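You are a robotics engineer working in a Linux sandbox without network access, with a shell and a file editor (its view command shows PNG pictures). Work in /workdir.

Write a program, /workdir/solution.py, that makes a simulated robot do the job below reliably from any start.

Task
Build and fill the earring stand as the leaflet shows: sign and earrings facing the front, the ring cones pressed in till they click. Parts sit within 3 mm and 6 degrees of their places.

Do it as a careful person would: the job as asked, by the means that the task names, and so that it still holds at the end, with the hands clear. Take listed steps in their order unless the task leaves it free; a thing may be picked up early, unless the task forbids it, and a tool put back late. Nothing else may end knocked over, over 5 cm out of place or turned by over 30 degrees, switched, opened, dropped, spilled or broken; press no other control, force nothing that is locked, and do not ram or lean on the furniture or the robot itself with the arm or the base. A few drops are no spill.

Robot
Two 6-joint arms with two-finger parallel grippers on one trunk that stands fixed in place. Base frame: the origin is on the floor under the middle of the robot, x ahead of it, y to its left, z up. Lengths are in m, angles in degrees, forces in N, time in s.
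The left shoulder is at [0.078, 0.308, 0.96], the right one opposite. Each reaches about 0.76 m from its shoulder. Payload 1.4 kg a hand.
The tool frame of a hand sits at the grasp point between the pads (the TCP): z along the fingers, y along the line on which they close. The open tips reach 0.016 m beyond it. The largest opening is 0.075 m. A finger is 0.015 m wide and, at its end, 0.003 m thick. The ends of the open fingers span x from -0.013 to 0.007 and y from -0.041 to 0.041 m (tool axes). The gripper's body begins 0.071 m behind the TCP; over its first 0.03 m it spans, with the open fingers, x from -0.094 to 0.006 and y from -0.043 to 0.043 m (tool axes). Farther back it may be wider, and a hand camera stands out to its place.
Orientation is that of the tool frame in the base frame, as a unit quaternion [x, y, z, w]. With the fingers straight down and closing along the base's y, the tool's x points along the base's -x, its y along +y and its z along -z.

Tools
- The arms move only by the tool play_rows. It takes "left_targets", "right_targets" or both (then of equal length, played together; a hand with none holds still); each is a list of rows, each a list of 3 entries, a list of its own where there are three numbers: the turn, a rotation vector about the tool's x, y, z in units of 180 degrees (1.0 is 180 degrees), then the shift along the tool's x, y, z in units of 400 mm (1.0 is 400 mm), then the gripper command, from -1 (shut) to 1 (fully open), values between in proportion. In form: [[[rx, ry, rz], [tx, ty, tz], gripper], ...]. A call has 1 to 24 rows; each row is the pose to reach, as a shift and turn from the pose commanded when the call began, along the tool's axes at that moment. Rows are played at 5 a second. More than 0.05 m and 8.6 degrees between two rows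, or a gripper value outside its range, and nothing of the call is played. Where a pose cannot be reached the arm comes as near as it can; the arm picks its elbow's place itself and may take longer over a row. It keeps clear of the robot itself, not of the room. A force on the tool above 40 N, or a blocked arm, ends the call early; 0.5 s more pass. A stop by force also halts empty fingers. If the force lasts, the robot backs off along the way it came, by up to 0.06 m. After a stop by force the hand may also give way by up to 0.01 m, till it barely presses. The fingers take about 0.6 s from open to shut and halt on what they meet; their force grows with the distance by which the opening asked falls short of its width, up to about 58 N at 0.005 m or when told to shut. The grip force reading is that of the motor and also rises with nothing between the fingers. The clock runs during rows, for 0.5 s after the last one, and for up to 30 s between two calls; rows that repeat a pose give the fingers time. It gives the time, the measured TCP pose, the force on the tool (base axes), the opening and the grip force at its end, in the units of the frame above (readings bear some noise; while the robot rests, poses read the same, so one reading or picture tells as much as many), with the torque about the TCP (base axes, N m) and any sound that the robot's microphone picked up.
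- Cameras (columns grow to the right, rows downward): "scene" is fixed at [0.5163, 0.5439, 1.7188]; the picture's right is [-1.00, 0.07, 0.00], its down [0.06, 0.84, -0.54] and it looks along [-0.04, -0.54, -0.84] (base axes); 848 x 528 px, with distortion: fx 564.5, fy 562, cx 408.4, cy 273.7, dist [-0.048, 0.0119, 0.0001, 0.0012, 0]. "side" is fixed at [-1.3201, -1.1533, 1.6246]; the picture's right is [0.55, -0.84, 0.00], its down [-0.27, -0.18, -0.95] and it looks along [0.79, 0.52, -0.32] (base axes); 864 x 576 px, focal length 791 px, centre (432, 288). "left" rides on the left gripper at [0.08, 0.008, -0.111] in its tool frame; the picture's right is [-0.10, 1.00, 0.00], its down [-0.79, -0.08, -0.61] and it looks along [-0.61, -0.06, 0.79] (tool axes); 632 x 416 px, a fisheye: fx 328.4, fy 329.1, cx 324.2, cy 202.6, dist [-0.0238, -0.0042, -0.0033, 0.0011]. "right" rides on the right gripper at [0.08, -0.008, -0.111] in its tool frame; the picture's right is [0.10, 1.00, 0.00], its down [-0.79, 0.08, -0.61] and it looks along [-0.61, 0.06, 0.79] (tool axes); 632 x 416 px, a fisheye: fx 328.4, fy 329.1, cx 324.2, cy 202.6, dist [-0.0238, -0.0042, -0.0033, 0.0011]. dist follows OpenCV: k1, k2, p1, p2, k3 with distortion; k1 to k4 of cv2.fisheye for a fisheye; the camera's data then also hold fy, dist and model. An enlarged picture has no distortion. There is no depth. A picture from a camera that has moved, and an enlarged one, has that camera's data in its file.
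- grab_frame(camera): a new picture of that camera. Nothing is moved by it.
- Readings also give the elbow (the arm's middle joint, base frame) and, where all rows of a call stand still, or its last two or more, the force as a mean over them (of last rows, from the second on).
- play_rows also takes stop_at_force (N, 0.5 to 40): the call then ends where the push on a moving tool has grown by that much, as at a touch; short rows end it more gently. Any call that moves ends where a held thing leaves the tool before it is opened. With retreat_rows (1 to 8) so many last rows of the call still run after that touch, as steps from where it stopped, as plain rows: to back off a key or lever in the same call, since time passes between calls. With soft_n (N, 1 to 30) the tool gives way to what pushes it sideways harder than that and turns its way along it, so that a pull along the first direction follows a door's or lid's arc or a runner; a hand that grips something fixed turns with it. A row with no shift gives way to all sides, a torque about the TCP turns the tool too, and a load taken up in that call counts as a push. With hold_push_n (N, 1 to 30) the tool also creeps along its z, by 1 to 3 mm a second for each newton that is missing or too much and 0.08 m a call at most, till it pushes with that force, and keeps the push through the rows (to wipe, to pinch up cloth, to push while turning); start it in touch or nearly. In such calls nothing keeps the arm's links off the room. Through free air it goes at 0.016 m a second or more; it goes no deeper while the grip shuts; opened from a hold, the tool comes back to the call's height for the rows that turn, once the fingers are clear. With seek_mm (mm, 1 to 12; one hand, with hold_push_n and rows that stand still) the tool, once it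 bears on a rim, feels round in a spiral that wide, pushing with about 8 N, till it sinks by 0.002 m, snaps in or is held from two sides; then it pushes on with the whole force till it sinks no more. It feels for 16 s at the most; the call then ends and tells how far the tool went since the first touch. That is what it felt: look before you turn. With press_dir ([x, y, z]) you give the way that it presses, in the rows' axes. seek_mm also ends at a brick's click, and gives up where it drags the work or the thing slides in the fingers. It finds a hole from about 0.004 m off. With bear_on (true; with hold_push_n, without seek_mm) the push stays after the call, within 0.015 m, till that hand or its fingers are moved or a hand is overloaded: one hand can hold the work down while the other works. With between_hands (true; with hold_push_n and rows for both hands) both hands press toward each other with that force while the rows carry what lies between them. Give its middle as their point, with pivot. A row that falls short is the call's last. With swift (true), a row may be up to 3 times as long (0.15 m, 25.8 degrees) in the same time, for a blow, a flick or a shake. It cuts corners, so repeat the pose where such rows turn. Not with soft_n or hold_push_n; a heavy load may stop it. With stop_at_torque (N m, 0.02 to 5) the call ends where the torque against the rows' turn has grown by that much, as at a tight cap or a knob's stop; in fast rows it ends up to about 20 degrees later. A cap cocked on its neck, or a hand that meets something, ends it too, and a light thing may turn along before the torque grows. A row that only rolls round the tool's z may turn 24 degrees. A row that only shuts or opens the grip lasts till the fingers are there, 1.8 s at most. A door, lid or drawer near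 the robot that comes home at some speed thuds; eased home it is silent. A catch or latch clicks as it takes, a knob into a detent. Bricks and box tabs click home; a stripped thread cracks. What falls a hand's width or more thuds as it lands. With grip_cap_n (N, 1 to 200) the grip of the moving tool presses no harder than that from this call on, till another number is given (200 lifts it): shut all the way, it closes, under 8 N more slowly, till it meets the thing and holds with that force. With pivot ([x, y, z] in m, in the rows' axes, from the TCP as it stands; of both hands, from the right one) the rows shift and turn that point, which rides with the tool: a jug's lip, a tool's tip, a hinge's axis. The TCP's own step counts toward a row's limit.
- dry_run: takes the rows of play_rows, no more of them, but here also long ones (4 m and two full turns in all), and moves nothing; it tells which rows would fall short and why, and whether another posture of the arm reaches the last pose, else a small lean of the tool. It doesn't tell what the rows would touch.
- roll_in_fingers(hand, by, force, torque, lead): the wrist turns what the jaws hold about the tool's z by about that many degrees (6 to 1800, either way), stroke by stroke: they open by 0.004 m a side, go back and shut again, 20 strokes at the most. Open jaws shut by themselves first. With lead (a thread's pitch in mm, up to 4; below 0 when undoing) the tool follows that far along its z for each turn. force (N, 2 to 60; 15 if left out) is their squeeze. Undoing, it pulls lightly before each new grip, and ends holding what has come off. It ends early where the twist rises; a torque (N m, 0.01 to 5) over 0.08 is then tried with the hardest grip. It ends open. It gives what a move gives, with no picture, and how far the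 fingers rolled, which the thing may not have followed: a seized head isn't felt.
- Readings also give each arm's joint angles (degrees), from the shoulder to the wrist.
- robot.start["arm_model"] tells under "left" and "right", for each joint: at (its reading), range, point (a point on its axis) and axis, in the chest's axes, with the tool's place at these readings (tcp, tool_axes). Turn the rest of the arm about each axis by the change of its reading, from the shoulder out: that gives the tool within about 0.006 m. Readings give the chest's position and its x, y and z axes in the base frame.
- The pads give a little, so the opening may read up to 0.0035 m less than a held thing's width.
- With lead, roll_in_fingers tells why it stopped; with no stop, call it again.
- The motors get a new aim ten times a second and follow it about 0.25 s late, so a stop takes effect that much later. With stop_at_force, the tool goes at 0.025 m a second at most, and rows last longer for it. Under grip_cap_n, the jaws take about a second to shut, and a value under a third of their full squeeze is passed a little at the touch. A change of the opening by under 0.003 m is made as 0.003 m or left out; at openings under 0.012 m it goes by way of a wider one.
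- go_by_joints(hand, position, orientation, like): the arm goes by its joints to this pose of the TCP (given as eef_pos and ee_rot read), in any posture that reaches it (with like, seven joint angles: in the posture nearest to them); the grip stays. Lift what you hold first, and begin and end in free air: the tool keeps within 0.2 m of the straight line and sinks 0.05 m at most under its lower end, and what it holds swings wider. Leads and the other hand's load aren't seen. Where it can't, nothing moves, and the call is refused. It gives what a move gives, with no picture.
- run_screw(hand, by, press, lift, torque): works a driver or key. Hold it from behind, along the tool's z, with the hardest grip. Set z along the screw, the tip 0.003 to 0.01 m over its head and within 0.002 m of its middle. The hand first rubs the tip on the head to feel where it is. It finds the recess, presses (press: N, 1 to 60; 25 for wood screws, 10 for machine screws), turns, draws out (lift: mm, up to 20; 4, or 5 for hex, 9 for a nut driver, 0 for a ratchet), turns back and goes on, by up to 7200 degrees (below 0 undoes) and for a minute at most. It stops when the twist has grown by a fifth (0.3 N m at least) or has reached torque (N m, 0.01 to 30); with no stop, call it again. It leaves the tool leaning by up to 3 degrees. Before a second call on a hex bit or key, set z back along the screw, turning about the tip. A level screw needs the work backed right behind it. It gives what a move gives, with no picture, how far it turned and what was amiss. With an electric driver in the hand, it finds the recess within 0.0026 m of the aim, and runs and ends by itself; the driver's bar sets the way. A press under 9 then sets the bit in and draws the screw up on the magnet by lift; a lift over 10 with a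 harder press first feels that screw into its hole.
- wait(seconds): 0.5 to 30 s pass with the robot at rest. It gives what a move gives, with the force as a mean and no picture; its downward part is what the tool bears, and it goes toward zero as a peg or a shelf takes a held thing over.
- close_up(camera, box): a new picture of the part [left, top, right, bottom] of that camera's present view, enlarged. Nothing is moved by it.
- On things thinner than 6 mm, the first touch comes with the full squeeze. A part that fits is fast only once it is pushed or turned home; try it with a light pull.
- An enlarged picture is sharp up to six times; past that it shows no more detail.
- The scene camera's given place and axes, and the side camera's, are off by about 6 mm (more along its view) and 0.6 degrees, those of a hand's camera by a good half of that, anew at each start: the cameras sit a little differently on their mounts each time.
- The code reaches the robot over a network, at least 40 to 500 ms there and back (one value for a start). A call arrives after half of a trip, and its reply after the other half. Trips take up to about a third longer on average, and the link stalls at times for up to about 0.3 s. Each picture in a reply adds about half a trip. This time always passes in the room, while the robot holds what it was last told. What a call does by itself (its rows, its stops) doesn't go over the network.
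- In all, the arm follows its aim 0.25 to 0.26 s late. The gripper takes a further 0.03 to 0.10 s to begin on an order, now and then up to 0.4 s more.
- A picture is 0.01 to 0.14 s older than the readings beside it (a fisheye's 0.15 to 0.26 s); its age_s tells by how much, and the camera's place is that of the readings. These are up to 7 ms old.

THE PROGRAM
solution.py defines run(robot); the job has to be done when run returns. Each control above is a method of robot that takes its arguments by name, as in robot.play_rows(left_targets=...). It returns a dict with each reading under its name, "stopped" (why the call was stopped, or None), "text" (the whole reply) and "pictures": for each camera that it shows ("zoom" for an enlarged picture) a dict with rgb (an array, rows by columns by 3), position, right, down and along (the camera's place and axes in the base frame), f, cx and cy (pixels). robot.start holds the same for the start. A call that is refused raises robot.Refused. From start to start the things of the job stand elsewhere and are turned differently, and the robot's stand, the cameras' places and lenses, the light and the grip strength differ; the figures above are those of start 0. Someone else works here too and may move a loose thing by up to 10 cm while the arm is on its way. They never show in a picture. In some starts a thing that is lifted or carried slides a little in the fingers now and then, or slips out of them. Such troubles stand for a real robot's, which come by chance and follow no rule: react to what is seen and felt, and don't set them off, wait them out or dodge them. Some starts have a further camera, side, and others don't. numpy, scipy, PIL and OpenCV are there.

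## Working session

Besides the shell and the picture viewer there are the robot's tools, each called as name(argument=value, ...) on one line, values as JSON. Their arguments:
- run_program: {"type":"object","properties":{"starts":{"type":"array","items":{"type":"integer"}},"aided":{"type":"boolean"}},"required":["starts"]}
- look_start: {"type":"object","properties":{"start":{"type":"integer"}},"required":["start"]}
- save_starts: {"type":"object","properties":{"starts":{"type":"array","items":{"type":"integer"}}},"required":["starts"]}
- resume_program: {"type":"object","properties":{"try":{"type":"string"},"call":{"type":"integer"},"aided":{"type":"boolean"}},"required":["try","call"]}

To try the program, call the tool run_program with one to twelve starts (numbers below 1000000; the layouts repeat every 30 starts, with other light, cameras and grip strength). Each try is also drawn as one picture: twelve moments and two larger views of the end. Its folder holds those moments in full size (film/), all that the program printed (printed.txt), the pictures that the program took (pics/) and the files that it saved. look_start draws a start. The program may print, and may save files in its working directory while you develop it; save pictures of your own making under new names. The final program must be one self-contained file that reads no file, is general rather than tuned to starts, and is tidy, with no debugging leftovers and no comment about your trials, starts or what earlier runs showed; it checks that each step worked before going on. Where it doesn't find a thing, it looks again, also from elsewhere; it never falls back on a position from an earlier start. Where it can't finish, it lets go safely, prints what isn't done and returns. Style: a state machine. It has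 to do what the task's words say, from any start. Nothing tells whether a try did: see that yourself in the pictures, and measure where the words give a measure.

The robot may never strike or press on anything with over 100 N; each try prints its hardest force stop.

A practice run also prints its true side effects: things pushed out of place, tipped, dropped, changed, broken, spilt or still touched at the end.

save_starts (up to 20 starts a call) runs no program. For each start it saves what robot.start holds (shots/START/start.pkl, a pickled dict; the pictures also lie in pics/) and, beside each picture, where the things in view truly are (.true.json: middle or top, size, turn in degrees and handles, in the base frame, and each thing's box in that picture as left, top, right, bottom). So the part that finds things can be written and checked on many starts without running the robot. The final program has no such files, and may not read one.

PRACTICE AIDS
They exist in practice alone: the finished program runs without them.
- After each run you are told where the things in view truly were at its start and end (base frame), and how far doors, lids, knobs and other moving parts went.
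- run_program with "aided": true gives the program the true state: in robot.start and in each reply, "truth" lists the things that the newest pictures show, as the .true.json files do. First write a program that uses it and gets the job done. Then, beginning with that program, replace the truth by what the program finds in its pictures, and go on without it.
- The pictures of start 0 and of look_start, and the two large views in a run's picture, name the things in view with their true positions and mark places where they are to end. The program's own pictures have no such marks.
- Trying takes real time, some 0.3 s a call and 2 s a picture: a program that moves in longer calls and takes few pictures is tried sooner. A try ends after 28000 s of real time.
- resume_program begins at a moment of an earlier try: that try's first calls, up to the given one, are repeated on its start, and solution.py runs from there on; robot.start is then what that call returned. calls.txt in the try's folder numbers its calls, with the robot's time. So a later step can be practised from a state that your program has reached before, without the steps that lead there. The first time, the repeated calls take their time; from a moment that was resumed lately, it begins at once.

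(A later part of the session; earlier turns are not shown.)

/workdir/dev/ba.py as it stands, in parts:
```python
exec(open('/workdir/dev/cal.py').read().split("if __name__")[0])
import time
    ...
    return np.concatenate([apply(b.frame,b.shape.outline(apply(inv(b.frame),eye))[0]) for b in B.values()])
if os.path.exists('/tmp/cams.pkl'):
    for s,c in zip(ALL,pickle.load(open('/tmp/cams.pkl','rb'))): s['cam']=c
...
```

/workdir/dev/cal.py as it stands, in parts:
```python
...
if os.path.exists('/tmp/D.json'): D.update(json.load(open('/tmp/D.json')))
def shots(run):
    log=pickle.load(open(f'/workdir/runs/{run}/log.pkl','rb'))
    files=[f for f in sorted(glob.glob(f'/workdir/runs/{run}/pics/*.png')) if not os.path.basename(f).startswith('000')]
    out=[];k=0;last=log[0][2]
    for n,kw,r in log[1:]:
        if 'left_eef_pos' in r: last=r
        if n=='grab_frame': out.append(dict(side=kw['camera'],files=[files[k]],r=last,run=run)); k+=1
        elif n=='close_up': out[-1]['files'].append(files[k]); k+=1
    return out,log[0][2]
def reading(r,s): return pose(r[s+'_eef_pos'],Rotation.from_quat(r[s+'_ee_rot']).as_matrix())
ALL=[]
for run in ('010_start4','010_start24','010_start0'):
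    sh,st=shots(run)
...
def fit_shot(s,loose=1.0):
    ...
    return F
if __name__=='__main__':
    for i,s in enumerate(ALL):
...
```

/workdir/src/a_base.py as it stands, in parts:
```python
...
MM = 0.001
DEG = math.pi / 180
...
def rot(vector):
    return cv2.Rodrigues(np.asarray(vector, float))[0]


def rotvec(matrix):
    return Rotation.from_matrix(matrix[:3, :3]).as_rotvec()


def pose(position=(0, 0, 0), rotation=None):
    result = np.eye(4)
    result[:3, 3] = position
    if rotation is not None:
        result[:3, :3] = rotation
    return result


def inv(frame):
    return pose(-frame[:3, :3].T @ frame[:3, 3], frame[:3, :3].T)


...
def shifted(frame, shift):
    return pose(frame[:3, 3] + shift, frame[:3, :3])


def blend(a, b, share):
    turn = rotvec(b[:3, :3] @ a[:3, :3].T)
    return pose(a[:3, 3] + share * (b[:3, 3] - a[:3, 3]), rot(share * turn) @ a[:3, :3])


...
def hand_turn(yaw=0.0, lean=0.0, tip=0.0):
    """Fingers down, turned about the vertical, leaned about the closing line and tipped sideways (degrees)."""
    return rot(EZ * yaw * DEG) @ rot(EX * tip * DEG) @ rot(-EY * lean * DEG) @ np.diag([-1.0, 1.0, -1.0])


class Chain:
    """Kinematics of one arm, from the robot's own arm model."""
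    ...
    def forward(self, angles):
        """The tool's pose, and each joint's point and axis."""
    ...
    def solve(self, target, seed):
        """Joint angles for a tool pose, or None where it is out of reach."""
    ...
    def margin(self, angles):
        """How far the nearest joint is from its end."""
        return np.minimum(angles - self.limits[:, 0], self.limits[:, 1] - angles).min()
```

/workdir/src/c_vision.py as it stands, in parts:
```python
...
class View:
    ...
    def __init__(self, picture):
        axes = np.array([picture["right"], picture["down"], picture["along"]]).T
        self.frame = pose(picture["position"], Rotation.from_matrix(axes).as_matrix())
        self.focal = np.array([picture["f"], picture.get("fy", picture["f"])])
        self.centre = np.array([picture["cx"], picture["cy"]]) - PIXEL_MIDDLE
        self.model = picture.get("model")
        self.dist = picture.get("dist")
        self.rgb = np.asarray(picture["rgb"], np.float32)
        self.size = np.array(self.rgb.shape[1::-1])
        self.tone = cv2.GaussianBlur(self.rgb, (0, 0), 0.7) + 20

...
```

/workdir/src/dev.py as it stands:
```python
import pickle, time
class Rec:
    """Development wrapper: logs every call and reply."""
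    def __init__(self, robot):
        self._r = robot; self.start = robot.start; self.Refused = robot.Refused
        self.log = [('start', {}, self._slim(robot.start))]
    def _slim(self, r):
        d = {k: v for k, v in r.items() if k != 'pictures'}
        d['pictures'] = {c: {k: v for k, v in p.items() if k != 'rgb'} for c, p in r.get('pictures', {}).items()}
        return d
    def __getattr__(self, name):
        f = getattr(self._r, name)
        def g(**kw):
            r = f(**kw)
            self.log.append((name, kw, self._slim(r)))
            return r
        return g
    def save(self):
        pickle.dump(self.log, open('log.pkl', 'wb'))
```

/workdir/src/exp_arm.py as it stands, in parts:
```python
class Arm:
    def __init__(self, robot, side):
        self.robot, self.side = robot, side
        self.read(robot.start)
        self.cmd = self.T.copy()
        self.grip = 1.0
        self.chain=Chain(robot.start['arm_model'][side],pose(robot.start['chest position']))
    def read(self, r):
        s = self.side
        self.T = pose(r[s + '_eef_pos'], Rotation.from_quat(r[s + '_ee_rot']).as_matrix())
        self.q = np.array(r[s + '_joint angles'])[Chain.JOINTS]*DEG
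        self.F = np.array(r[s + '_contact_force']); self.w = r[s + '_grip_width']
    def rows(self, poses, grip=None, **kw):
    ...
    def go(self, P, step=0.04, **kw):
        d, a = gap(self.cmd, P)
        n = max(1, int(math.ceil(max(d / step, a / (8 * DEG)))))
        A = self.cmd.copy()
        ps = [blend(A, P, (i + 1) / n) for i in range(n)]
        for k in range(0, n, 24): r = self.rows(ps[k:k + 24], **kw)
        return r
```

```bash
cd /workdir; cat > dev/kin.py <<'EOF'
exec(open('/workdir/dev/cal.py').read().split("if __name__")[0])
cams=pickle.load(open('/tmp/cams.pkl','rb'))
for s,c in zip(ALL,cams): s['cam']=c
def cam_nominal(s):
    c=json.load(open(s['files'][0].replace('.png','.json')))
    return pose(c['position'],Rotation.from_matrix(np.array([c['right'],c['down'],c['along']]).T).as_matrix())
for run in ('010_start4','010_start24','010_start0'):
  for side in ('right','left'):
    sh=[s for s in ALL if s['run']==run and s['side']==side]
    ch=Chain(sh[0]['st']['arm_model'][side],pose(sh[0]['st']['chest position']))
    Q=np.array([np.array(s['r'][side+'_joint angles'])[Chain.JOINTS]*DEG for s in sh])
    M0=inv(reading(sh[0]['r'],side))@cam_nominal(sh[0])
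    Q=np.array([ch.solve(reading(s['r'],side),q) for s,q in zip(sh,Q)])
    def grav(q):
        T,P,A=ch.forward(q); 
        m=[(0.5*(P[1]+P[2]),1.0,2),(0.5*(P[2]+P[3]),1.0,3),(P[3],.4,3),(P[4],.4,4),(T[:3,3]-T[:3,2]*0.11,0.8,6)]
        return np.array([sum(np.cross(p-P[i],[0,0,-9.81*w])@A[i] for p,w,n in m if i<n) for i in range(6)])
    G=np.array([grav(q) for q in Q])
    def res(x,mode):
        out=[]
        for s,q,g in zip(sh,Q,G):
            dq=x[:6]*DEG+(x[12:18]*DEG*g if mode else 0)
            T=ch.forward(q+dq)[0]@M0@pose(x[6:9]*MM,rot(x[9:12]*DEG))
            C=s['cam']
            # error at the TCP
            T=T@inv(M0); C=C@inv(M0)
            out.append(np.r_[(T[:3,3]-C[:3,3])/MM,rotvec(T[:3,:3]@C[:3,:3].T)/DEG*3])
        return np.r_[np.concatenate(out),x[6:9]/4*.3,x[9:12]/.4*.3,x[12:]*.1]
    for mode in (0,1):
        r=least_squares(res,np.zeros(18),args=(mode,)); e=r.fun[:6*len(sh)].reshape(-1,6)/[1,1,1,3,3,3]
        print(run,side,len(sh),'dq',r.x[:6],'mount',r.x[6:12],'sag',r.x[12:] if mode else '','rms',e.std(0))
    if run=='010_start4':
        x=r.x; M=M0@pose(x[6:9]*MM,rot(x[9:12]*DEG))
        for k,(s,q,g) in enumerate(zip(sh,Q,G)):
            print('   ',q/DEG,(ch.solve(s['cam']@inv(M),q)-q)/DEG,np.sign(q-Q[k-1]).astype(int),g[1:5])
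EOF
python3 dev/kin.py
```

```text
010_start4 right 18 dq [-0.66  1.47 -1.04  1.46 -0.3  -1.64] mount [ 2.33  0.67 -1.53  0.14  0.14  0.04] sag  rms [0.66 2.69 1.24 0.17 0.27 0.16]
010_start4 right 18 dq [-0.65  1.28 -1.02  1.46 -0.16 -1.58] mount [ 2.5  -1.04 -1.28  0.41  0.29  0.15] sag [ 0.   -0.02 -0.05  0.68  2.88  7.82] rms [0.56 2.68 0.87 0.16 0.26 0.17]
    [ -4.01   6.28 115.69  57.69  89.86  -4.13] [-0.07  1.15 -1.15  1.16 -0.02 -0.96] [-1 -1  1  1  1 -1] [ 5.63  4.75 -0.18 -0.02]
    [ -4.02   5.44 127.41  27.37  88.87  -3.83] [ 0.17  1.26 -1.19  1.37  0.08 -0.85] [-1 -1  1 -1 -1  1] [ 5.57  4.81  0.27 -0.01]
    [  2.96  -0.48 140.77   1.15  79.59 -12.86] [-0.21  1.47 -0.94  1.09  0.02 -0.98] [ 1 -1  1 -1 -1 -1] [4.79 4.85 0.68 0.  ]
    [ -3.35  -4.16 150.64  -9.72 104.93  15.34] [ 0.17  1.37 -0.72  0.81  0.08 -0.93] [-1 -1  1 -1  1  1] [ 4.01  4.59  0.78 -0.02]
    [  5.82  16.34 110.56  43.73  72.26 -62.46] [-0.21  1.56 -1.94  2.06 -0.24 -0.98] [ 1  1 -1  1 -1 -1] [ 7.26  5.    0.22 -0.16]
    [ -4.48  11.71 131.16  37.16  89.55  -4.83] [ 0.31  1.11 -1.34  1.51  0.05 -0.83] [-1 -1  1 -1  1  1] [ 5.47  3.84 -0.19 -0.03]
    [  2.37 -11.13 159.22   3.67  90.74   1.94] [-0.25  1.71 -0.89  0.7   0.06 -1.1 ] [ 1 -1  1 -1  1  1] [2.62 4.17 0.45 0.  ]
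    [ -0.4    4.95 138.19  33.48  65.62 -79.05] [-0.01  1.53 -1.52  1.5  -0.23 -0.98] [-1  1 -1  1 -1 -1] [ 4.88  4.19  0.17 -0.13]
    [ 34.25  11.99 126.39  35.44  82.14 -45.24] [-1.26  1.04 -1.1   1.57 -0.34 -2.28] [ 1  1 -1  1  1  1] [ 6.    4.33  0.06 -0.18]
    [ 38.52  26.34 110.27  44.15  89.11  38.4 ] [-1.02  1.08 -1.47  1.96  0.5  -1.89] [ 1  1 -1  1  1  1] [ 7.79  4.23 -0.13  0.22]
    [ 49.93  13.36 134.22   5.37  98.84  18.4 ] [-1.37  0.72 -0.48  1.33 -0.19 -2.3 ] [ 1 -1  1 -1  1 -1] [6.05 4.2  0.45 0.03]
    [ 26.31  23.76 113.58  30.03  96.12  25.28] [-0.46  1.03 -1.33  1.78  0.24 -1.79] [-1  1 -1  1 -1  1] [7.7  4.46 0.14 0.1 ]
    [ 23.75  25.08 116.5    5.33  97.24  11.75] [-0.41  1.08 -1.26  1.75  0.09 -1.61] [-1  1  1 -1  1 -1] [8.07 4.67 0.57 0.01]
    [ 23.63  27.76 107.24  24.1   68.3  -41.68] [-0.76  1.47 -1.95  2.41 -0.17 -1.49] [-1  1 -1  1 -1 -1] [ 8.57  4.83  0.39 -0.05]
    [ 41.02  21.7  117.14   7.43  89.47   1.35] [-1.03  1.03 -0.94  1.78 -0.42 -2.07] [ 1 -1  1 -1  1  1] [7.79 4.82 0.57 0.01]
    [ 45.05  23.98 124.47 -12.5   92.89   3.88] [-1.33  0.92 -0.87  1.8  -0.87 -2.24] [ 1  1  1 -1  1  1] [7.73 4.47 0.78 0.  ]
    [ 43.22  30.07 106.22   0.81  77.65 -11.36] [-1.    1.41 -1.59  2.4  -0.64 -1.92] [-1  1 -1  1 -1 -1] [9.17 5.14 0.76 0.02]
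    [ 26.8   16.97 103.19  51.59  88.67  -3.33] [-0.55  1.31 -1.44  1.62 -0.03 -1.79] [-1 -1 -1  1  1  1] [ 7.33  4.98  0.   -0.01]
010_start4 left 16 dq [-0.56  0.77 -0.46  1.14  0.07  3.68] mount [ 3.45 -0.21 -3.8  -0.55  0.03 -0.08] sag  rms [1.64 1.39 1.12 0.31 0.14 0.22]
010_start4 left 16 dq [-0.55 -0.14 -1.08  1.17  0.14  3.72] mount [ 3.5  -1.5  -2.4  -0.46 -0.05 -0.13] sag [-0.    0.08  0.11  1.21  0.52 -1.37] rms [1.07 1.36 1.   0.24 0.21 0.21]
    [18.97  6.46 99.89 73.29 90.01 19.2 ] [-0.65  0.74 -1.05  1.24  0.27  3.85] [-1 -1  1  1 -1  1] [ 5.93  5.03 -0.16  0.11]
    [ 25.81   5.35 121.1   39.8   96.22  25.29] [-0.76  0.65 -0.77  1.35  0.02  3.66] [ 1 -1  1 -1  1  1] [5.71 4.96 0.16 0.1 ]
    [ 30.94  -6.64 151.75   4.22 107.08  26.46] [-1.08  0.43 -0.37  0.88 -0.28  3.21] [ 1 -1  1 -1  1  1] [3.52 4.45 0.55 0.01]
    [  7.99 -14.78 148.6   18.03  79.09 -19.27] [-0.9   0.43 -0.57  1.4  -0.28  3.67] [-1 -1 -1  1 -1 -1] [ 2.93  4.97  0.48 -0.03]
    [ 10.84  -7.57 142.89  26.08  96.81  19.74] [-0.8   0.67 -0.78  1.23 -0.23  3.76] [ 1  1 -1  1  1  1] [3.63 4.69 0.26 0.06]
    [  5.97  -1.35 107.45  65.58  84.4  -33.55] [-0.34  0.33 -0.55  1.24  0.1   3.93] [-1  1 -1  1 -1 -1] [ 5.06  5.25  0.06 -0.15]
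    [  0.9   18.26  84.67  72.84  70.72 -78.17] [-0.4   0.23 -0.6   1.47  0.19  3.76] [-1  1 -1  1 -1 -1] [ 7.9   5.38  0.19 -0.17]
    [ -7.95  25.02 102.18  57.73  55.41 -99.4 ] [-0.48  0.43 -0.89  1.67  0.24  3.71] [-1  1  1 -1 -1 -1] [ 8.25  4.86  0.09 -0.03]
    [ -17.47   30.03  103.75   62.08   47.98 -113.69] [-0.58  0.69 -1.18  1.72  0.12  3.47] [-1  1  1  1 -1 -1] [ 8.41  4.4  -0.1   0.06]
    [  3.35   5.03  99.01  67.86  77.46 -55.51] [-0.68  0.04 -0.32  1.24 -0.01  3.83] [ 1 -1 -1  1  1  1] [ 6.05  5.35  0.15 -0.18]
    [ 31.31  -0.99 104.81  61.45  92.75  10.96] [-0.56  0.37 -0.56  1.45  0.08  3.76] [ 1 -1  1 -1  1  1] [5.21 5.35 0.16 0.04]
    [ 45.48  20.65 112.29  35.07  98.29  34.54] [-0.72  0.55 -0.5   1.38  0.28  3.59] [ 1  1  1 -1  1  1] [7.52 4.69 0.15 0.13]
    [ 40.43  30.98 103.05  26.34 105.74  37.34] [-0.35  0.51 -0.61  1.4   0.1   3.7 ] [-1  1 -1 -1  1  1] [8.96 4.83 0.34 0.08]
    [ 49.7   32.52 100.48  17.43  95.01   8.91] [-0.51  0.29  0.13  1.2   0.45  3.54] [ 1  1 -1 -1 -1 -1] [9.34 5.02 0.49 0.01]
    [ 55.47  32.51 100.16  28.23  85.24 -13.23] [-0.54  0.18  0.45  1.12  0.85  3.69] [ 1 -1 -1  1 -1 -1] [ 9.12  4.81  0.26 -0.04]
    [53.09 31.84 97.36 11.05 94.84  6.02] [-0.21  0.11  0.61  0.9   0.11  3.38] [-1 -1 -1 -1  1  1] [ 9.62  5.39  0.7  -0.  ]
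010_start24 right 18 dq [-1.16  2.58 -1.68  2.24 -0.08  0.74] mount [ 1.68  1.11 -6.66  0.31 -0.33 -0.29] sag  rms [1.33 4.22 1.85 0.37 0.45 0.46]
010_start24 right 18 dq [-1.13  2.41 -1.73  2.15  0.13  0.82] mount [ 1.88 -1.03 -6.71  0.77 -0.12 -0.14] sag [ 0.   -0.03 -0.04  0.82  4.72 12.26] rms [1.25 4.21 1.41 0.32 0.41 0.48]
010_start24 left 16 dq [ 0.32  0.48 -0.33  0.6   0.89 -3.04] mount [-1.38  1.3  -1.9  -0.1   0.25  0.23] sag  rms [1.03 1.21 0.75 0.19 0.18 0.22]
010_start24 left 16 dq [ 0.33  0.02 -0.66  0.72  0.97 -3.  ] mount [-1.42 -0.08 -0.66 -0.13  0.18  0.18] sag [-0.    0.03  0.03  1.15  0.11 -0.68] rms [0.85 1.07 0.53 0.17 0.15 0.21]
010_start0 right 18 dq [ 0.05  1.14 -0.68  0.32  0.77 -1.91] mount [-0.3   3.   -3.39  0.26 -0.46 -0.35] sag  rms [0.74 1.68 0.82 0.4  0.28 0.3 ]
010_start0 right 18 dq [ 0.04  0.29  0.42  0.25  0.95 -1.89] mount [ 0.09  0.92 -2.83  0.56 -0.27 -0.21] sag [-0.    0.06 -0.25  0.72  3.12  0.88] rms [0.68 1.68 0.79 0.32 0.21 0.32]
010_start0 left 15 dq [ 0.17  0.73 -0.6   0.87  0.6  -0.9 ] mount [-4.01 -1.46  6.13  0.19  0.44  0.45] sag  rms [1.39 1.95 1.2  0.21 0.36 0.39]
010_start0 left 15 dq [ 0.15  0.04 -0.5   1.06  0.69 -0.88] mount [-4.26 -3.74  8.02  0.17  0.35  0.39] sag [-0.    0.04 -0.08  1.42  0.09  0.69] rms [1.23 1.89 1.09 0.18 0.26 0.39]
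```

```bash
cd /workdir; cat > dev/lay.py <<'EOF'
import json,glob,numpy as np,cv2
from PIL import Image
ims=[]
for n in range(30):
    th={}
    for f in sorted(glob.glob(f'shots/{n}/pics/*.true.json')):
        d=json.load(open(f)); d=d if isinstance(d,list) else d.get('things',d)
        for t in d: th[(t['name'],tuple(t.get('centre',t.get('middle',[0,0,0]))))]=t
    th=list(th.values())
    if n==0: print([t for t in th if 'rail' in t['name']][0], [t for t in th if 'card' in t['name'] and 'rail' not in t['name']][0],[t for t in th if 'cheek' in t['name']][0],[t for t in th if 'cone' in t['name']][0])
    sg=[t for t in th if t['name']=='earring sign']
    o=np.array(sg[0]['centre'][:2])-[0,.355]
    im=np.full((150,300,3),255,np.uint8)
    P=lambda x,y:(int(150-y*250),int(70-x*250))
    for a,b,c in (((-.207,-.4),(.122,.4),(0,0,0)),((-.095,-.125),(.095,.125),(200,0,0)),((-.062,.17),(.073,.326),(0,150,0)),((-.117,.352),(.113,.358),(0,150,0)),((-.061,-.37),(.065,-.165),(0,0,200))): cv2.rectangle(im,P(*a),P(*b),c,1)
    for t in th:
        if 'rail' in t['name']:
            c=np.array(t['centre'][:2])-o; a=np.radians(t['yaw']); d=np.array([np.cos(a),np.sin(a)])*.113
            tl=t.get('tilt',0) or 0
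            cv2.line(im,P(*(c-d)),P(*(c+d)),(255,0,255) if tl>45 else (255,128,0) if tl>1 else (0,0,0),4)
    cv2.putText(im,'%d (%.3f,%.2f)'%(n,*o),(2,12),0,.45,(0,0,0)); cv2.rectangle(im,(0,0),(299,149),(180,180,180)); ims.append(im)
Image.fromarray(np.vstack([np.hstack(ims[i:i+5]) for i in range(0,30,5)])).save('/tmp/a.png')
EOF
python3 dev/lay.py
```

```text
{'name': 'slotted card rail', 'centre': [0.37, 0.215, 0.763], 'size': [0.226, 0.016, 0.022], 'yaw': -90.0, 'tilt': 0, 'foot_top_z': [0.752, 0.774], 'box': [328, 319, 391, 342]} {'name': 'red earring card', 'centre': [0.472, -0.389, 0.783], 'size': [0.044, 0.006, 0.056], 'yaw': -90.0, 'tilt': 1, 'foot_top_z': [0.755, 0.811], 'box': [555, 345, 571, 364]} {'name': 'stepped cheek', 'centre': [0.538, 0.14, 0.843], 'size': [0.006, 0.14, 0.179], 'yaw': -90.0, 'tilt': 0, 'foot_top_z': [0.754, 0.933], 'box': [397, 259, 425, 324]} {'name': 'ring cone', 'centre': [0.505, 0.25, 0.787], 'size': [0.026, 0.026, 0.061], 'yaw': -90.0, 'tilt': 0, 'foot_top_z': [0.757, 0.818], 'box': [372, 298, 380, 315]}
```

View /tmp/a.png

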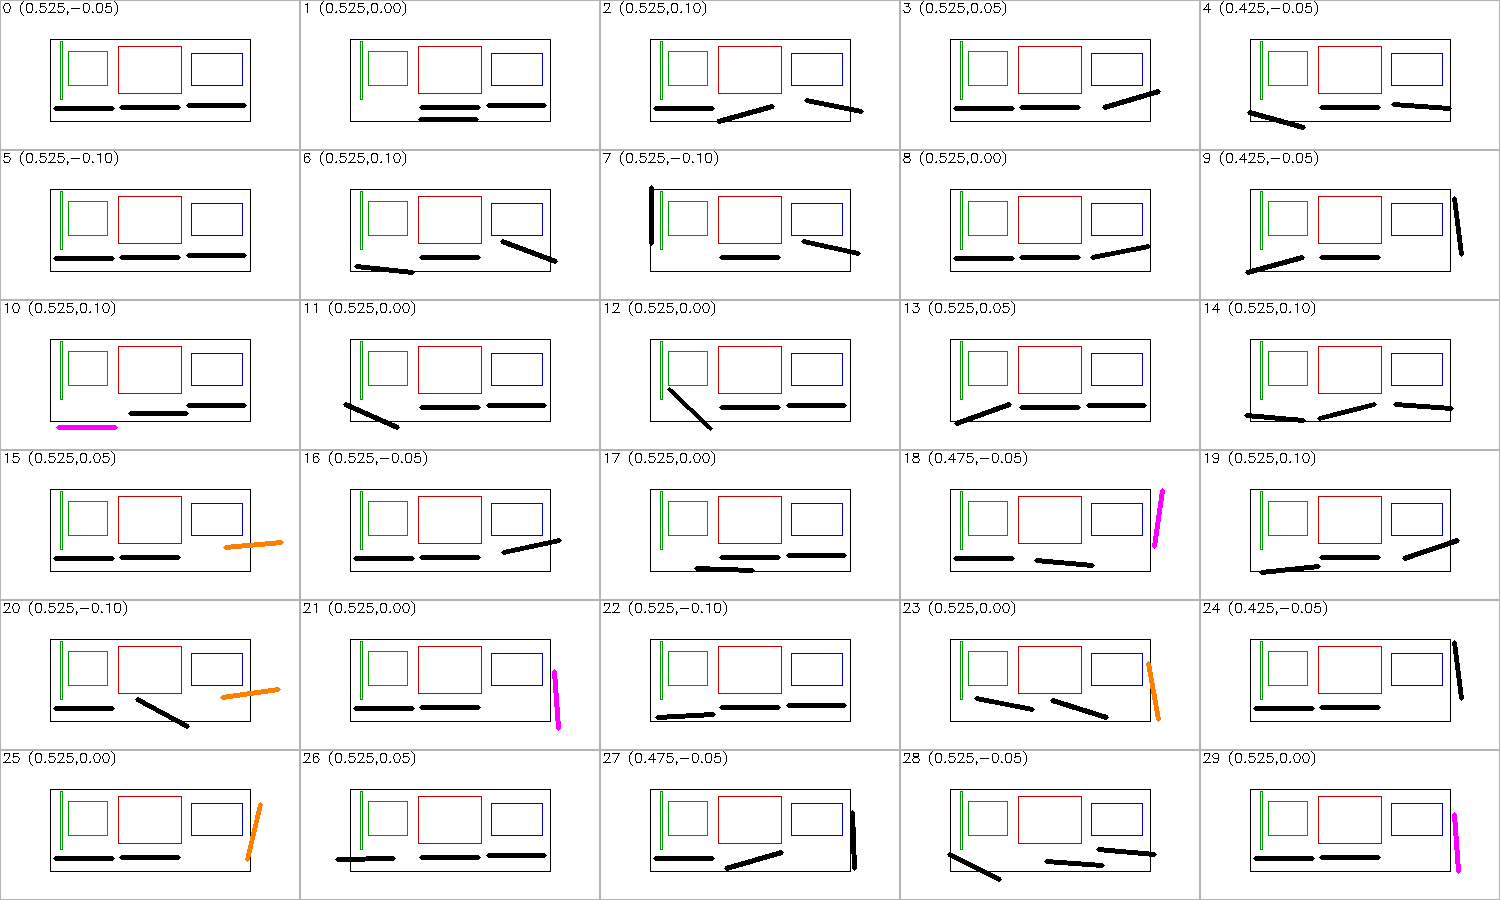

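```bash
cd /workdir; cat > dev/mk.sh <<'EOF'
#!/bin/bash
# usage: mk.sh part... ; concatenates into solution.py
cd /workdir; cat "$@" > solution.py; python3 -m py_compile solution.py
EOF
chmod +x dev/mk.sh
cat > dev/e6.py <<'EOF'
def run(robot):
    robot=Rec(robot)
    R=Arm(robot,'right')
    sg=[t for t in robot.start['truth'] if t['name']=='earring sign'][0]['centre']
    K=np.array([sg[0],sg[1]-0.355,0])
    P0=pose(K+(-.05,-.09,.83),hand_turn(10,30))
    R.go(shifted(P0,(0,0,.06))); R.go(P0)
    ch=R.chain; rng=np.random.default_rng(0); out=[]
    FK=lambda q: ch.forward(q)[0]
    side=np.array([1,0,0,0,1,1.])*DEG
    for style in 'ABCDE':
        for k in range(8):
            P=shifted(P0,np.r_[rng.uniform(-1.5,1.5,2),0]*MM)@pose(rotation=rot(rng.uniform(-.5,.5,3)*DEG))
            H=shifted(P,(0,0,.015)); q=ch.solve(H,R.q)
            down=[blend(H,P,s) for s in (1/3,2/3,1)]
            if style=='A': ps=[FK(q+2*side)]*2+[FK(q+side),H,H]+down
            if style=='B': ps=[H]+[FK(q+a*(-1)**i*side*[1,1,1,1,1.5,1.5]) for i,a in enumerate((1.5,1.3,1.1,.9,.75,.6,.45,.3,.2)) for _ in range(2)]+[H]+down
            if style=='C': ps=[H,H]+down
            if style=='D': ps=[FK(q+2*side)]*3+[blend(FK(q+2*side),P,s) for s in (.25,.5,.75,1)]
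            if style=='E': ps=[FK(q+2*side)]*3+[FK(q+s*side) for s in np.linspace(2,0,8)]+[blend(H,P,s) for s in np.linspace(0,1,10)]
            R.rows(ps); T=R.T.copy(); r=robot.wait(seconds=1.0); R.read(r)
            robot.grab_frame(camera='right')
            out.append((style,P,T,R.T.copy()))
    pickle.dump(out,open('out.pkl','wb')); robot.save()
EOF
dev/mk.sh src/a_base.py src/dev.py src/exp_arm.py dev/e6.py
```

```text
(no output)
```

run_program(starts=[4], aided=true)

```text
start 4: the program ran to its end; ended at 252 s after 122 calls; force stops 0; side effects: none; picture: runs/011_start4/film.png
truly, at the start (base frame, m): stepped cheek middle [0.438, 0.14, 0.843], turned -90.0 degrees; stepped cheek middle [0.438, 0.195, 0.843], turned -90.0 degrees; slotted card rail middle [0.225, 0.243, 0.763], turned 74.0 degrees; slotted card rail middle [0.275, -0.05, 0.763], turned -90.0 degrees; slotted card rail middle [0.279, -0.337, 0.763], turned 85.0 degrees; earring sign middle [0.425, 0.305, 0.777], turned 0.0 degrees; red earring card middle [0.372, -0.389, 0.783], turned -90.0 degrees; blue earring card middle [0.372, -0.317, 0.783], turned -90.0 degrees; green earring card middle [0.372, -0.245, 0.783], turned -90.0 degrees; green earring card middle [0.427, -0.245, 0.783], turned -90.0 degrees; red earring card middle [0.427, -0.389, 0.783], turned -90.0 degrees; blue earring card middle [0.427, -0.317, 0.783], turned -90.0 degrees; blue earring card middle [0.482, -0.317, 0.783], turned -90.0 degrees; green earring card middle [0.482, -0.245, 0.783], turned -90.0 degrees; red earring card middle [0.482, -0.389, 0.783], turned -90.0 degrees; ring cone middle [0.405, 0.25, 0.787], turned -90.0 degrees
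truly, at the end (base frame, m): stepped cheek middle [0.438, 0.14, 0.843], turned -90.0 degrees; stepped cheek middle [0.438, 0.195, 0.843], turned -90.0 degrees; slotted card rail middle [0.225, 0.243, 0.763], turned 74.0 degrees; slotted card rail middle [0.275, -0.05, 0.763], turned -90.0 degrees; slotted card rail middle [0.279, -0.337, 0.763], turned 85.0 degrees; earring sign middle [0.425, 0.305, 0.777], turned 0.0 degrees; red earring card middle [0.372, -0.389, 0.783], turned -90.0 degrees; blue earring card middle [0.372, -0.317, 0.783], turned -90.0 degrees; green earring card middle [0.372, -0.245, 0.783], turned -90.0 degrees; green earring card middle [0.427, -0.245, 0.783], turned -90.0 degrees; red earring card middle [0.427, -0.389, 0.783], turned -90.0 degrees; blue earring card middle [0.427, -0.317, 0.783], turned -90.0 degrees; blue earring card middle [0.482, -0.317, 0.783], turned -90.0 degrees; green earring card middle [0.482, -0.245, 0.783], turned -90.0 degrees; red earring card middle [0.482, -0.389, 0.783], turned -90.0 degrees; ring cone middle [0.405, 0.25, 0.787], turned -90.0 degrees
```

```bash
cd /workdir; cp /tmp/D.json dev/D.json; cat > dev/an6.py <<'EOF'
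exec(open('/workdir/dev/cal.py').read().split("ALL=[]")[0]); exec('def build'+open('/workdir/dev/cal.py').read().split("def build")[1].split("if __name__")[0])
run=sys.argv[1]; sh,st=shots(run); out=pickle.load(open(f'/workdir/runs/{run}/out.pkl','rb'))
sg=[t for t in st['truth'] if t['name']=='earring sign'][0]['centre']
ch=Chain(st['arm_model']['right'],pose(st['chest position'])); rows={}
for s,(style,P,T0,T) in zip(sh,out):
    s['kit']=pose((sg[0]+.002,sg[1]-0.355,0.752)); s['rails']=[]
    F=fit_shot(s); C=s['cam']@inv(s['nominal'])@T
    q=np.array(s['r']['right_joint angles'])[Chain.JOINTS]*DEG
    e=lambda X:np.r_[(X[:3,3]-P[:3,3])/MM,rotvec(X[:3,:3]@P[:3,:3].T)/DEG]
    rows.setdefault(style,[]).append(np.r_[e(T),e(C),(ch.solve(T,q)-ch.solve(P,q))/DEG,(T[:3,3]-T0[:3,3])/MM,(ch.solve(C,q)-ch.solve(T,q))/DEG])
for k,v in rows.items():
    v=np.array(v)[1:]
    print(k,'read',v[:,:6].mean(0),v[:,:6].std(0)); print('  true',v[:,6:12].mean(0),v[:,6:12].std(0)); print('  lag',v[:,12:18].mean(0),v[:,12:18].std(0),'creep',np.abs(v[:,18:21]).mean(0)); print('  dq ',v[:,21:].mean(0),v[:,21:].std(0))
EOF
python3 dev/an6.py 011_start4
```

```text
A read [ 0.05  0.37  1.63 -0.04 -0.22 -0.17] [0.41 0.39 0.4  0.06 0.11 0.1 ]
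  true [-2.59 -2.56 -3.24 -1.55  1.28  0.94] [0.39 0.43 0.5  0.06 0.12 0.09]
  lag [ 0.16 -0.28 -0.04  0.19  0.28  0.22] [0.05 0.14 0.17 0.17 0.06 0.12] creep [0.07 0.1  0.09]
  dq  [-0.07  1.13 -0.73  1.43 -0.04 -1.32] [0.03 0.03 0.02 0.03 0.01 0.01]
B read [-0.05  0.82  1.89  0.09 -0.13 -0.01] [0.41 0.47 0.41 0.18 0.07 0.1 ]
  true [-2.61 -2.56 -2.97 -1.41  1.38  1.02] [0.29 0.37 0.46 0.17 0.06 0.12]
  lag [ 0.13 -0.3  -0.11  0.27  0.05  0.13] [0.12 0.12 0.2  0.24 0.19 0.12] creep [0.13 0.27 0.1 ]
  dq  [-0.14  1.1  -0.71  1.43 -0.05 -1.31] [0.08 0.04 0.04 0.05 0.02 0.02]
C read [-0.14  1.1   1.8   0.01 -0.07 -0.01] [0.36 0.43 0.54 0.14 0.18 0.1 ]
  true [-2.59 -2.34 -3.06 -1.48  1.41  1.  ] [0.55 0.88 0.49 0.16 0.2  0.14]
  lag [ 0.2  -0.22 -0.21  0.39  0.13  0.18] [0.14 0.16 0.17 0.19 0.23 0.11] creep [0.13 0.21 0.03]
  dq  [-0.16  1.1  -0.7   1.41 -0.04 -1.32] [0.1  0.02 0.04 0.05 0.04 0.04]
D read [-0.56  1.37  1.79 -0.13 -0.26 -0.14] [0.35 0.34 0.54 0.13 0.05 0.15]
  true [-3.3  -1.49 -3.   -1.65  1.21  0.98] [0.35 0.34 0.6  0.14 0.06 0.15]
  lag [ 0.42 -0.29 -0.07  0.27  0.48  0.38] [0.08 0.09 0.13 0.21 0.18 0.18] creep [0.07 0.04 0.06]
  dq  [-0.04  1.09 -0.7   1.42 -0.01 -1.31] [0.02 0.02 0.04 0.05 0.01 0.02]
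E read [-0.43  1.01  1.76 -0.08 -0.18 -0.19] [0.2  0.23 0.38 0.14 0.15 0.09]
  true [-3.03 -2.11 -3.03 -1.59  1.3   0.89] [0.22 0.18 0.36 0.15 0.14 0.1 ]
  lag [ 0.31 -0.28 -0.1   0.33  0.37  0.37] [0.13 0.09 0.13 0.16 0.22 0.09] creep [0.14 0.31 0.04]
  dq  [-0.09  1.1  -0.71  1.42 -0.03 -1.32] [0.03 0.01 0.04 0.06 0.02 0.03]
```

```bash
cd /workdir; cat > dev/feas.py <<'EOF'
exec(open('/workdir/dev/cal.py').read().split("def shots")[0])
st=pickle.load(open('/workdir/shots/0/start.pkl','rb'))
CH={s:Chain(st['arm_model'][s],pose(st['chest position'])) for s in ('left','right')}
print(CH['left'].limits/DEG); print(CH['left'].points, CH['left'].tool, CH['left'].zero/DEG)
def ik(side,T):
    ch=CH[side]; d=T[:3,3]-ch.points[0]; b=math.atan2(d[1],d[0])*np.sign(ch.axes[0][2])
    best=None
    for seed in ([b/DEG*(1),15,110,30,90,0],[-b/DEG,15,110,30,90,0]):
        q=ch.solve(T,np.array(seed)*DEG)
        if q is not None: return q
def slack(side,T):
    # how much farther (radially) the pose could be
    ch=CH[side]; d=T[:3,3]-ch.points[0]; d[2]=0; d/=np.linalg.norm(d)
    q=ik(side,T)
    if q is None or ch.margin(q)<2*DEG: return -1
    for s in range(10,70,10):
        q=ch.solve(shifted(T,d*s*MM),q)
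        if q is None: return s-10
    return 60
for bx in (.527,.48,.43):
  print('base x',bx)
  for by in (-.1,-.05,0,.05,.1):
    o=np.array([bx,by,.771]); row=[]
    f=lambda side,p,yaw,leans:max((min(slack(side,pose(o+p+[0,0,h],hand_turn(yaw,l))) for h in (0,.03)),-l) for l in leans)
    row.append(('ckR L',f('left',np.array([.02,-.098,.035]),0,(45,55,60))))
    for k in range(3):
        row.append(('rail%d'%k,[f(s,np.array([-.033+.038*k,.02*g,.03+.028*k]),-90*g,(0,15,30,45))  for s,g in (('left',1),('right',-1))]))
    row.append(('sign',f('left',np.array([.076,.0,.168]),-90,(0,15,30,45,60))))
    row.append(('card',f('right',np.array([.04,.062,.122]),0,(42,50))))
    row.append(('cone',f('left',np.array([-.072,-.085,.045]),0,(15,25))))
    print(' ',by,' '.join('%s %s'%r for r in row).replace(' -',' '))
print('picks')
for kx,ky in ((.527,-.1),(.527,-.05),(.527,0),(.527,.1)):
    o=np.array([kx,ky,.767])
    print(ky,'ck R',f('right',np.array([.011,.19,.035]),0,(45,55,60)),'ck L',f('left',np.array([.011,.19,.035]),0,(45,55,60)),'cone L',f('left',np.array([.048,.3,.045]),0,(15,25,35)),'cone R',f('right',np.array([-.022,.3,.045]),0,(15,25,35,50)),'sign',f('left',np.array([0,.355,.025]),0,(0,15,30,45)),'card',f('right',np.array([.05,-.195,.035]),0,(42,50)))
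EOF
python3 dev/feas.py
```

```text
[[-148.  173.]
 [ -88.  118.]
 [   2.  175.]
 [ -88.   88.]
 [   2.  178.]
 [-118.  118.]]
[[0.06 0.3  0.92]
 [0.08 0.31 0.96]
 [0.1  0.32 1.22]
 [0.33 0.42 1.21]
 [0.37 0.44 1.14]
 [0.33 0.42 1.1 ]] [[-1.   -0.   -0.    0.29]
 [-0.    1.    0.01  0.42]
 [ 0.    0.01 -1.    0.97]
 [ 0.    0.    0.    1.  ]] [-24.05   5.51 100.79  73.45  90.69 -23.9 ]
base x 0.527
  -0.1 ckR L (-1, 45) rail0 [(40, 45), (60, 15)] rail1 [(0, 45), (50, 45)] rail2 [(-1, 0), (0, 45)] sign (-1, 0) card (60, 50) cone (-1, 15)
  -0.05 ckR L (10, 60) rail0 [(60, 45), (60, 30)] rail1 [(20, 45), (50, 45)] rail2 [(-1, 0), (0, 45)] sign (-1, 0) card (40, 50) cone (-1, 15)
  0 ckR L (50, 60) rail0 [(60, 45), (60, 45)] rail1 [(40, 45), (40, 45)] rail2 [(-1, 0), (-1, 0)] sign (-1, 0) card (10, 50) cone (10, 25)
  0.05 ckR L (60, 55) rail0 [(60, 30), (60, 45)] rail1 [(50, 45), (20, 45)] rail2 [(0, 45), (-1, 0)] sign (-1, 0) card (-1, 42) cone (40, 25)
  0.1 ckR L (60, 45) rail0 [(60, 15), (40, 45)] rail1 [(50, 45), (0, 45)] rail2 [(0, 45), (-1, 0)] sign (-1, 0) card (-1, 42) cone (60, 25)
base x 0.48
  -0.1 ckR L (-1, 45) rail0 [(60, 45), (60, 0)] rail1 [(40, 45), (60, 15)] rail2 [(0, 45), (50, 45)] sign (-1, 0) card (60, 42) cone (-1, 15)
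  -0.05 ckR L (30, 60) rail0 [(60, 30), (60, 15)] rail1 [(60, 45), (60, 30)] rail2 [(20, 45), (50, 45)] sign (-1, 0) card (60, 50) cone (0, 25)
  0 ckR L (60, 55) rail0 [(60, 30), (60, 30)] rail1 [(60, 45), (60, 45)] rail2 [(40, 45), (40, 45)] sign (0, 60) card (40, 50) cone (40, 25)
  0.05 ckR L (60, 45) rail0 [(60, 15), (60, 30)] rail1 [(60, 30), (60, 45)] rail2 [(50, 45), (20, 45)] sign (10, 60) card (0, 50) cone (60, 25)
  0.1 ckR L (60, 45) rail0 [(60, 0), (60, 45)] rail1 [(60, 15), (40, 45)] rail2 [(50, 45), (0, 45)] sign (10, 60) card (-1, 42) cone (60, 15)
base x 0.43
  -0.1 ckR L (10, 60) rail0 [(60, 30), (60, 0)] rail1 [(60, 45), (60, 0)] rail2 [(40, 45), (60, 15)] sign (20, 60) card (60, 42) cone (-1, 15)
  -0.05 ckR L (60, 60) rail0 [(60, 15), (60, 0)] rail1 [(60, 30), (60, 15)] rail2 [(60, 45), (60, 30)] sign (40, 60) card (60, 42) cone (20, 25)
  0 ckR L (60, 45) rail0 [(60, 15), (60, 15)] rail1 [(60, 30), (60, 30)] rail2 [(60, 45), (60, 45)] sign (60, 60) card (60, 50) cone (60, 25)
  0.05 ckR L (60, 45) rail0 [(60, 0), (60, 15)] rail1 [(60, 15), (60, 30)] rail2 [(60, 30), (60, 45)] sign (60, 60) card (30, 50) cone (60, 15)
  0.1 ckR L (60, 45) rail0 [(60, 0), (60, 30)] rail1 [(60, 0), (60, 45)] rail2 [(60, 15), (40, 45)] sign (60, 60) card (-1, 42) cone (60, 15)
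picks
-0.1 ck R (60, -60) ck L (60, -45) cone L (60, -35) cone R (-1, -15) sign (60, -15) card (60, -42)
-0.05 ck R (20, -60) ck L (60, -45) cone L (60, -25) cone R (-1, -15) sign (60, -15) card (60, -42)
0 ck R (-1, -45) ck L (60, -45) cone L (60, -25) cone R (-1, -15) sign (60, -15) card (60, -42)
0.1 ck R (-1, -45) ck L (60, -45) cone L (60, -35) cone R (-1, -15) sign (60, -30) card (60, -42)
```

```bash
cd /workdir; python3 - <<'EOF'
import cv2,numpy as np,glob
from PIL import Image
ims=[]
for f in ['runs/010_start4/pics/003_right.png','runs/010_start0/pics/003_right.png','shots/3/pics/000_left.png','shots/12/pics/000_right.png']:
    try: im=np.array(Image.open(f).convert('RGB'))
    except Exception as e: print(e, glob.glob(f.rsplit('/',1)[0]+'/*')[:8]); continue
    im=(255*(im/255.)**0.55).astype(np.uint8)
    ims.append(cv2.resize(im[150:416,130:530],None,fx=1.9,fy=1.9,interpolation=cv2.INTER_CUBIC))
Image.fromarray(np.vstack([np.hstack(ims[:2]),np.hstack(ims[2:4])])).save('/tmp/a.png')
EOF
```

```text
(no output)
```

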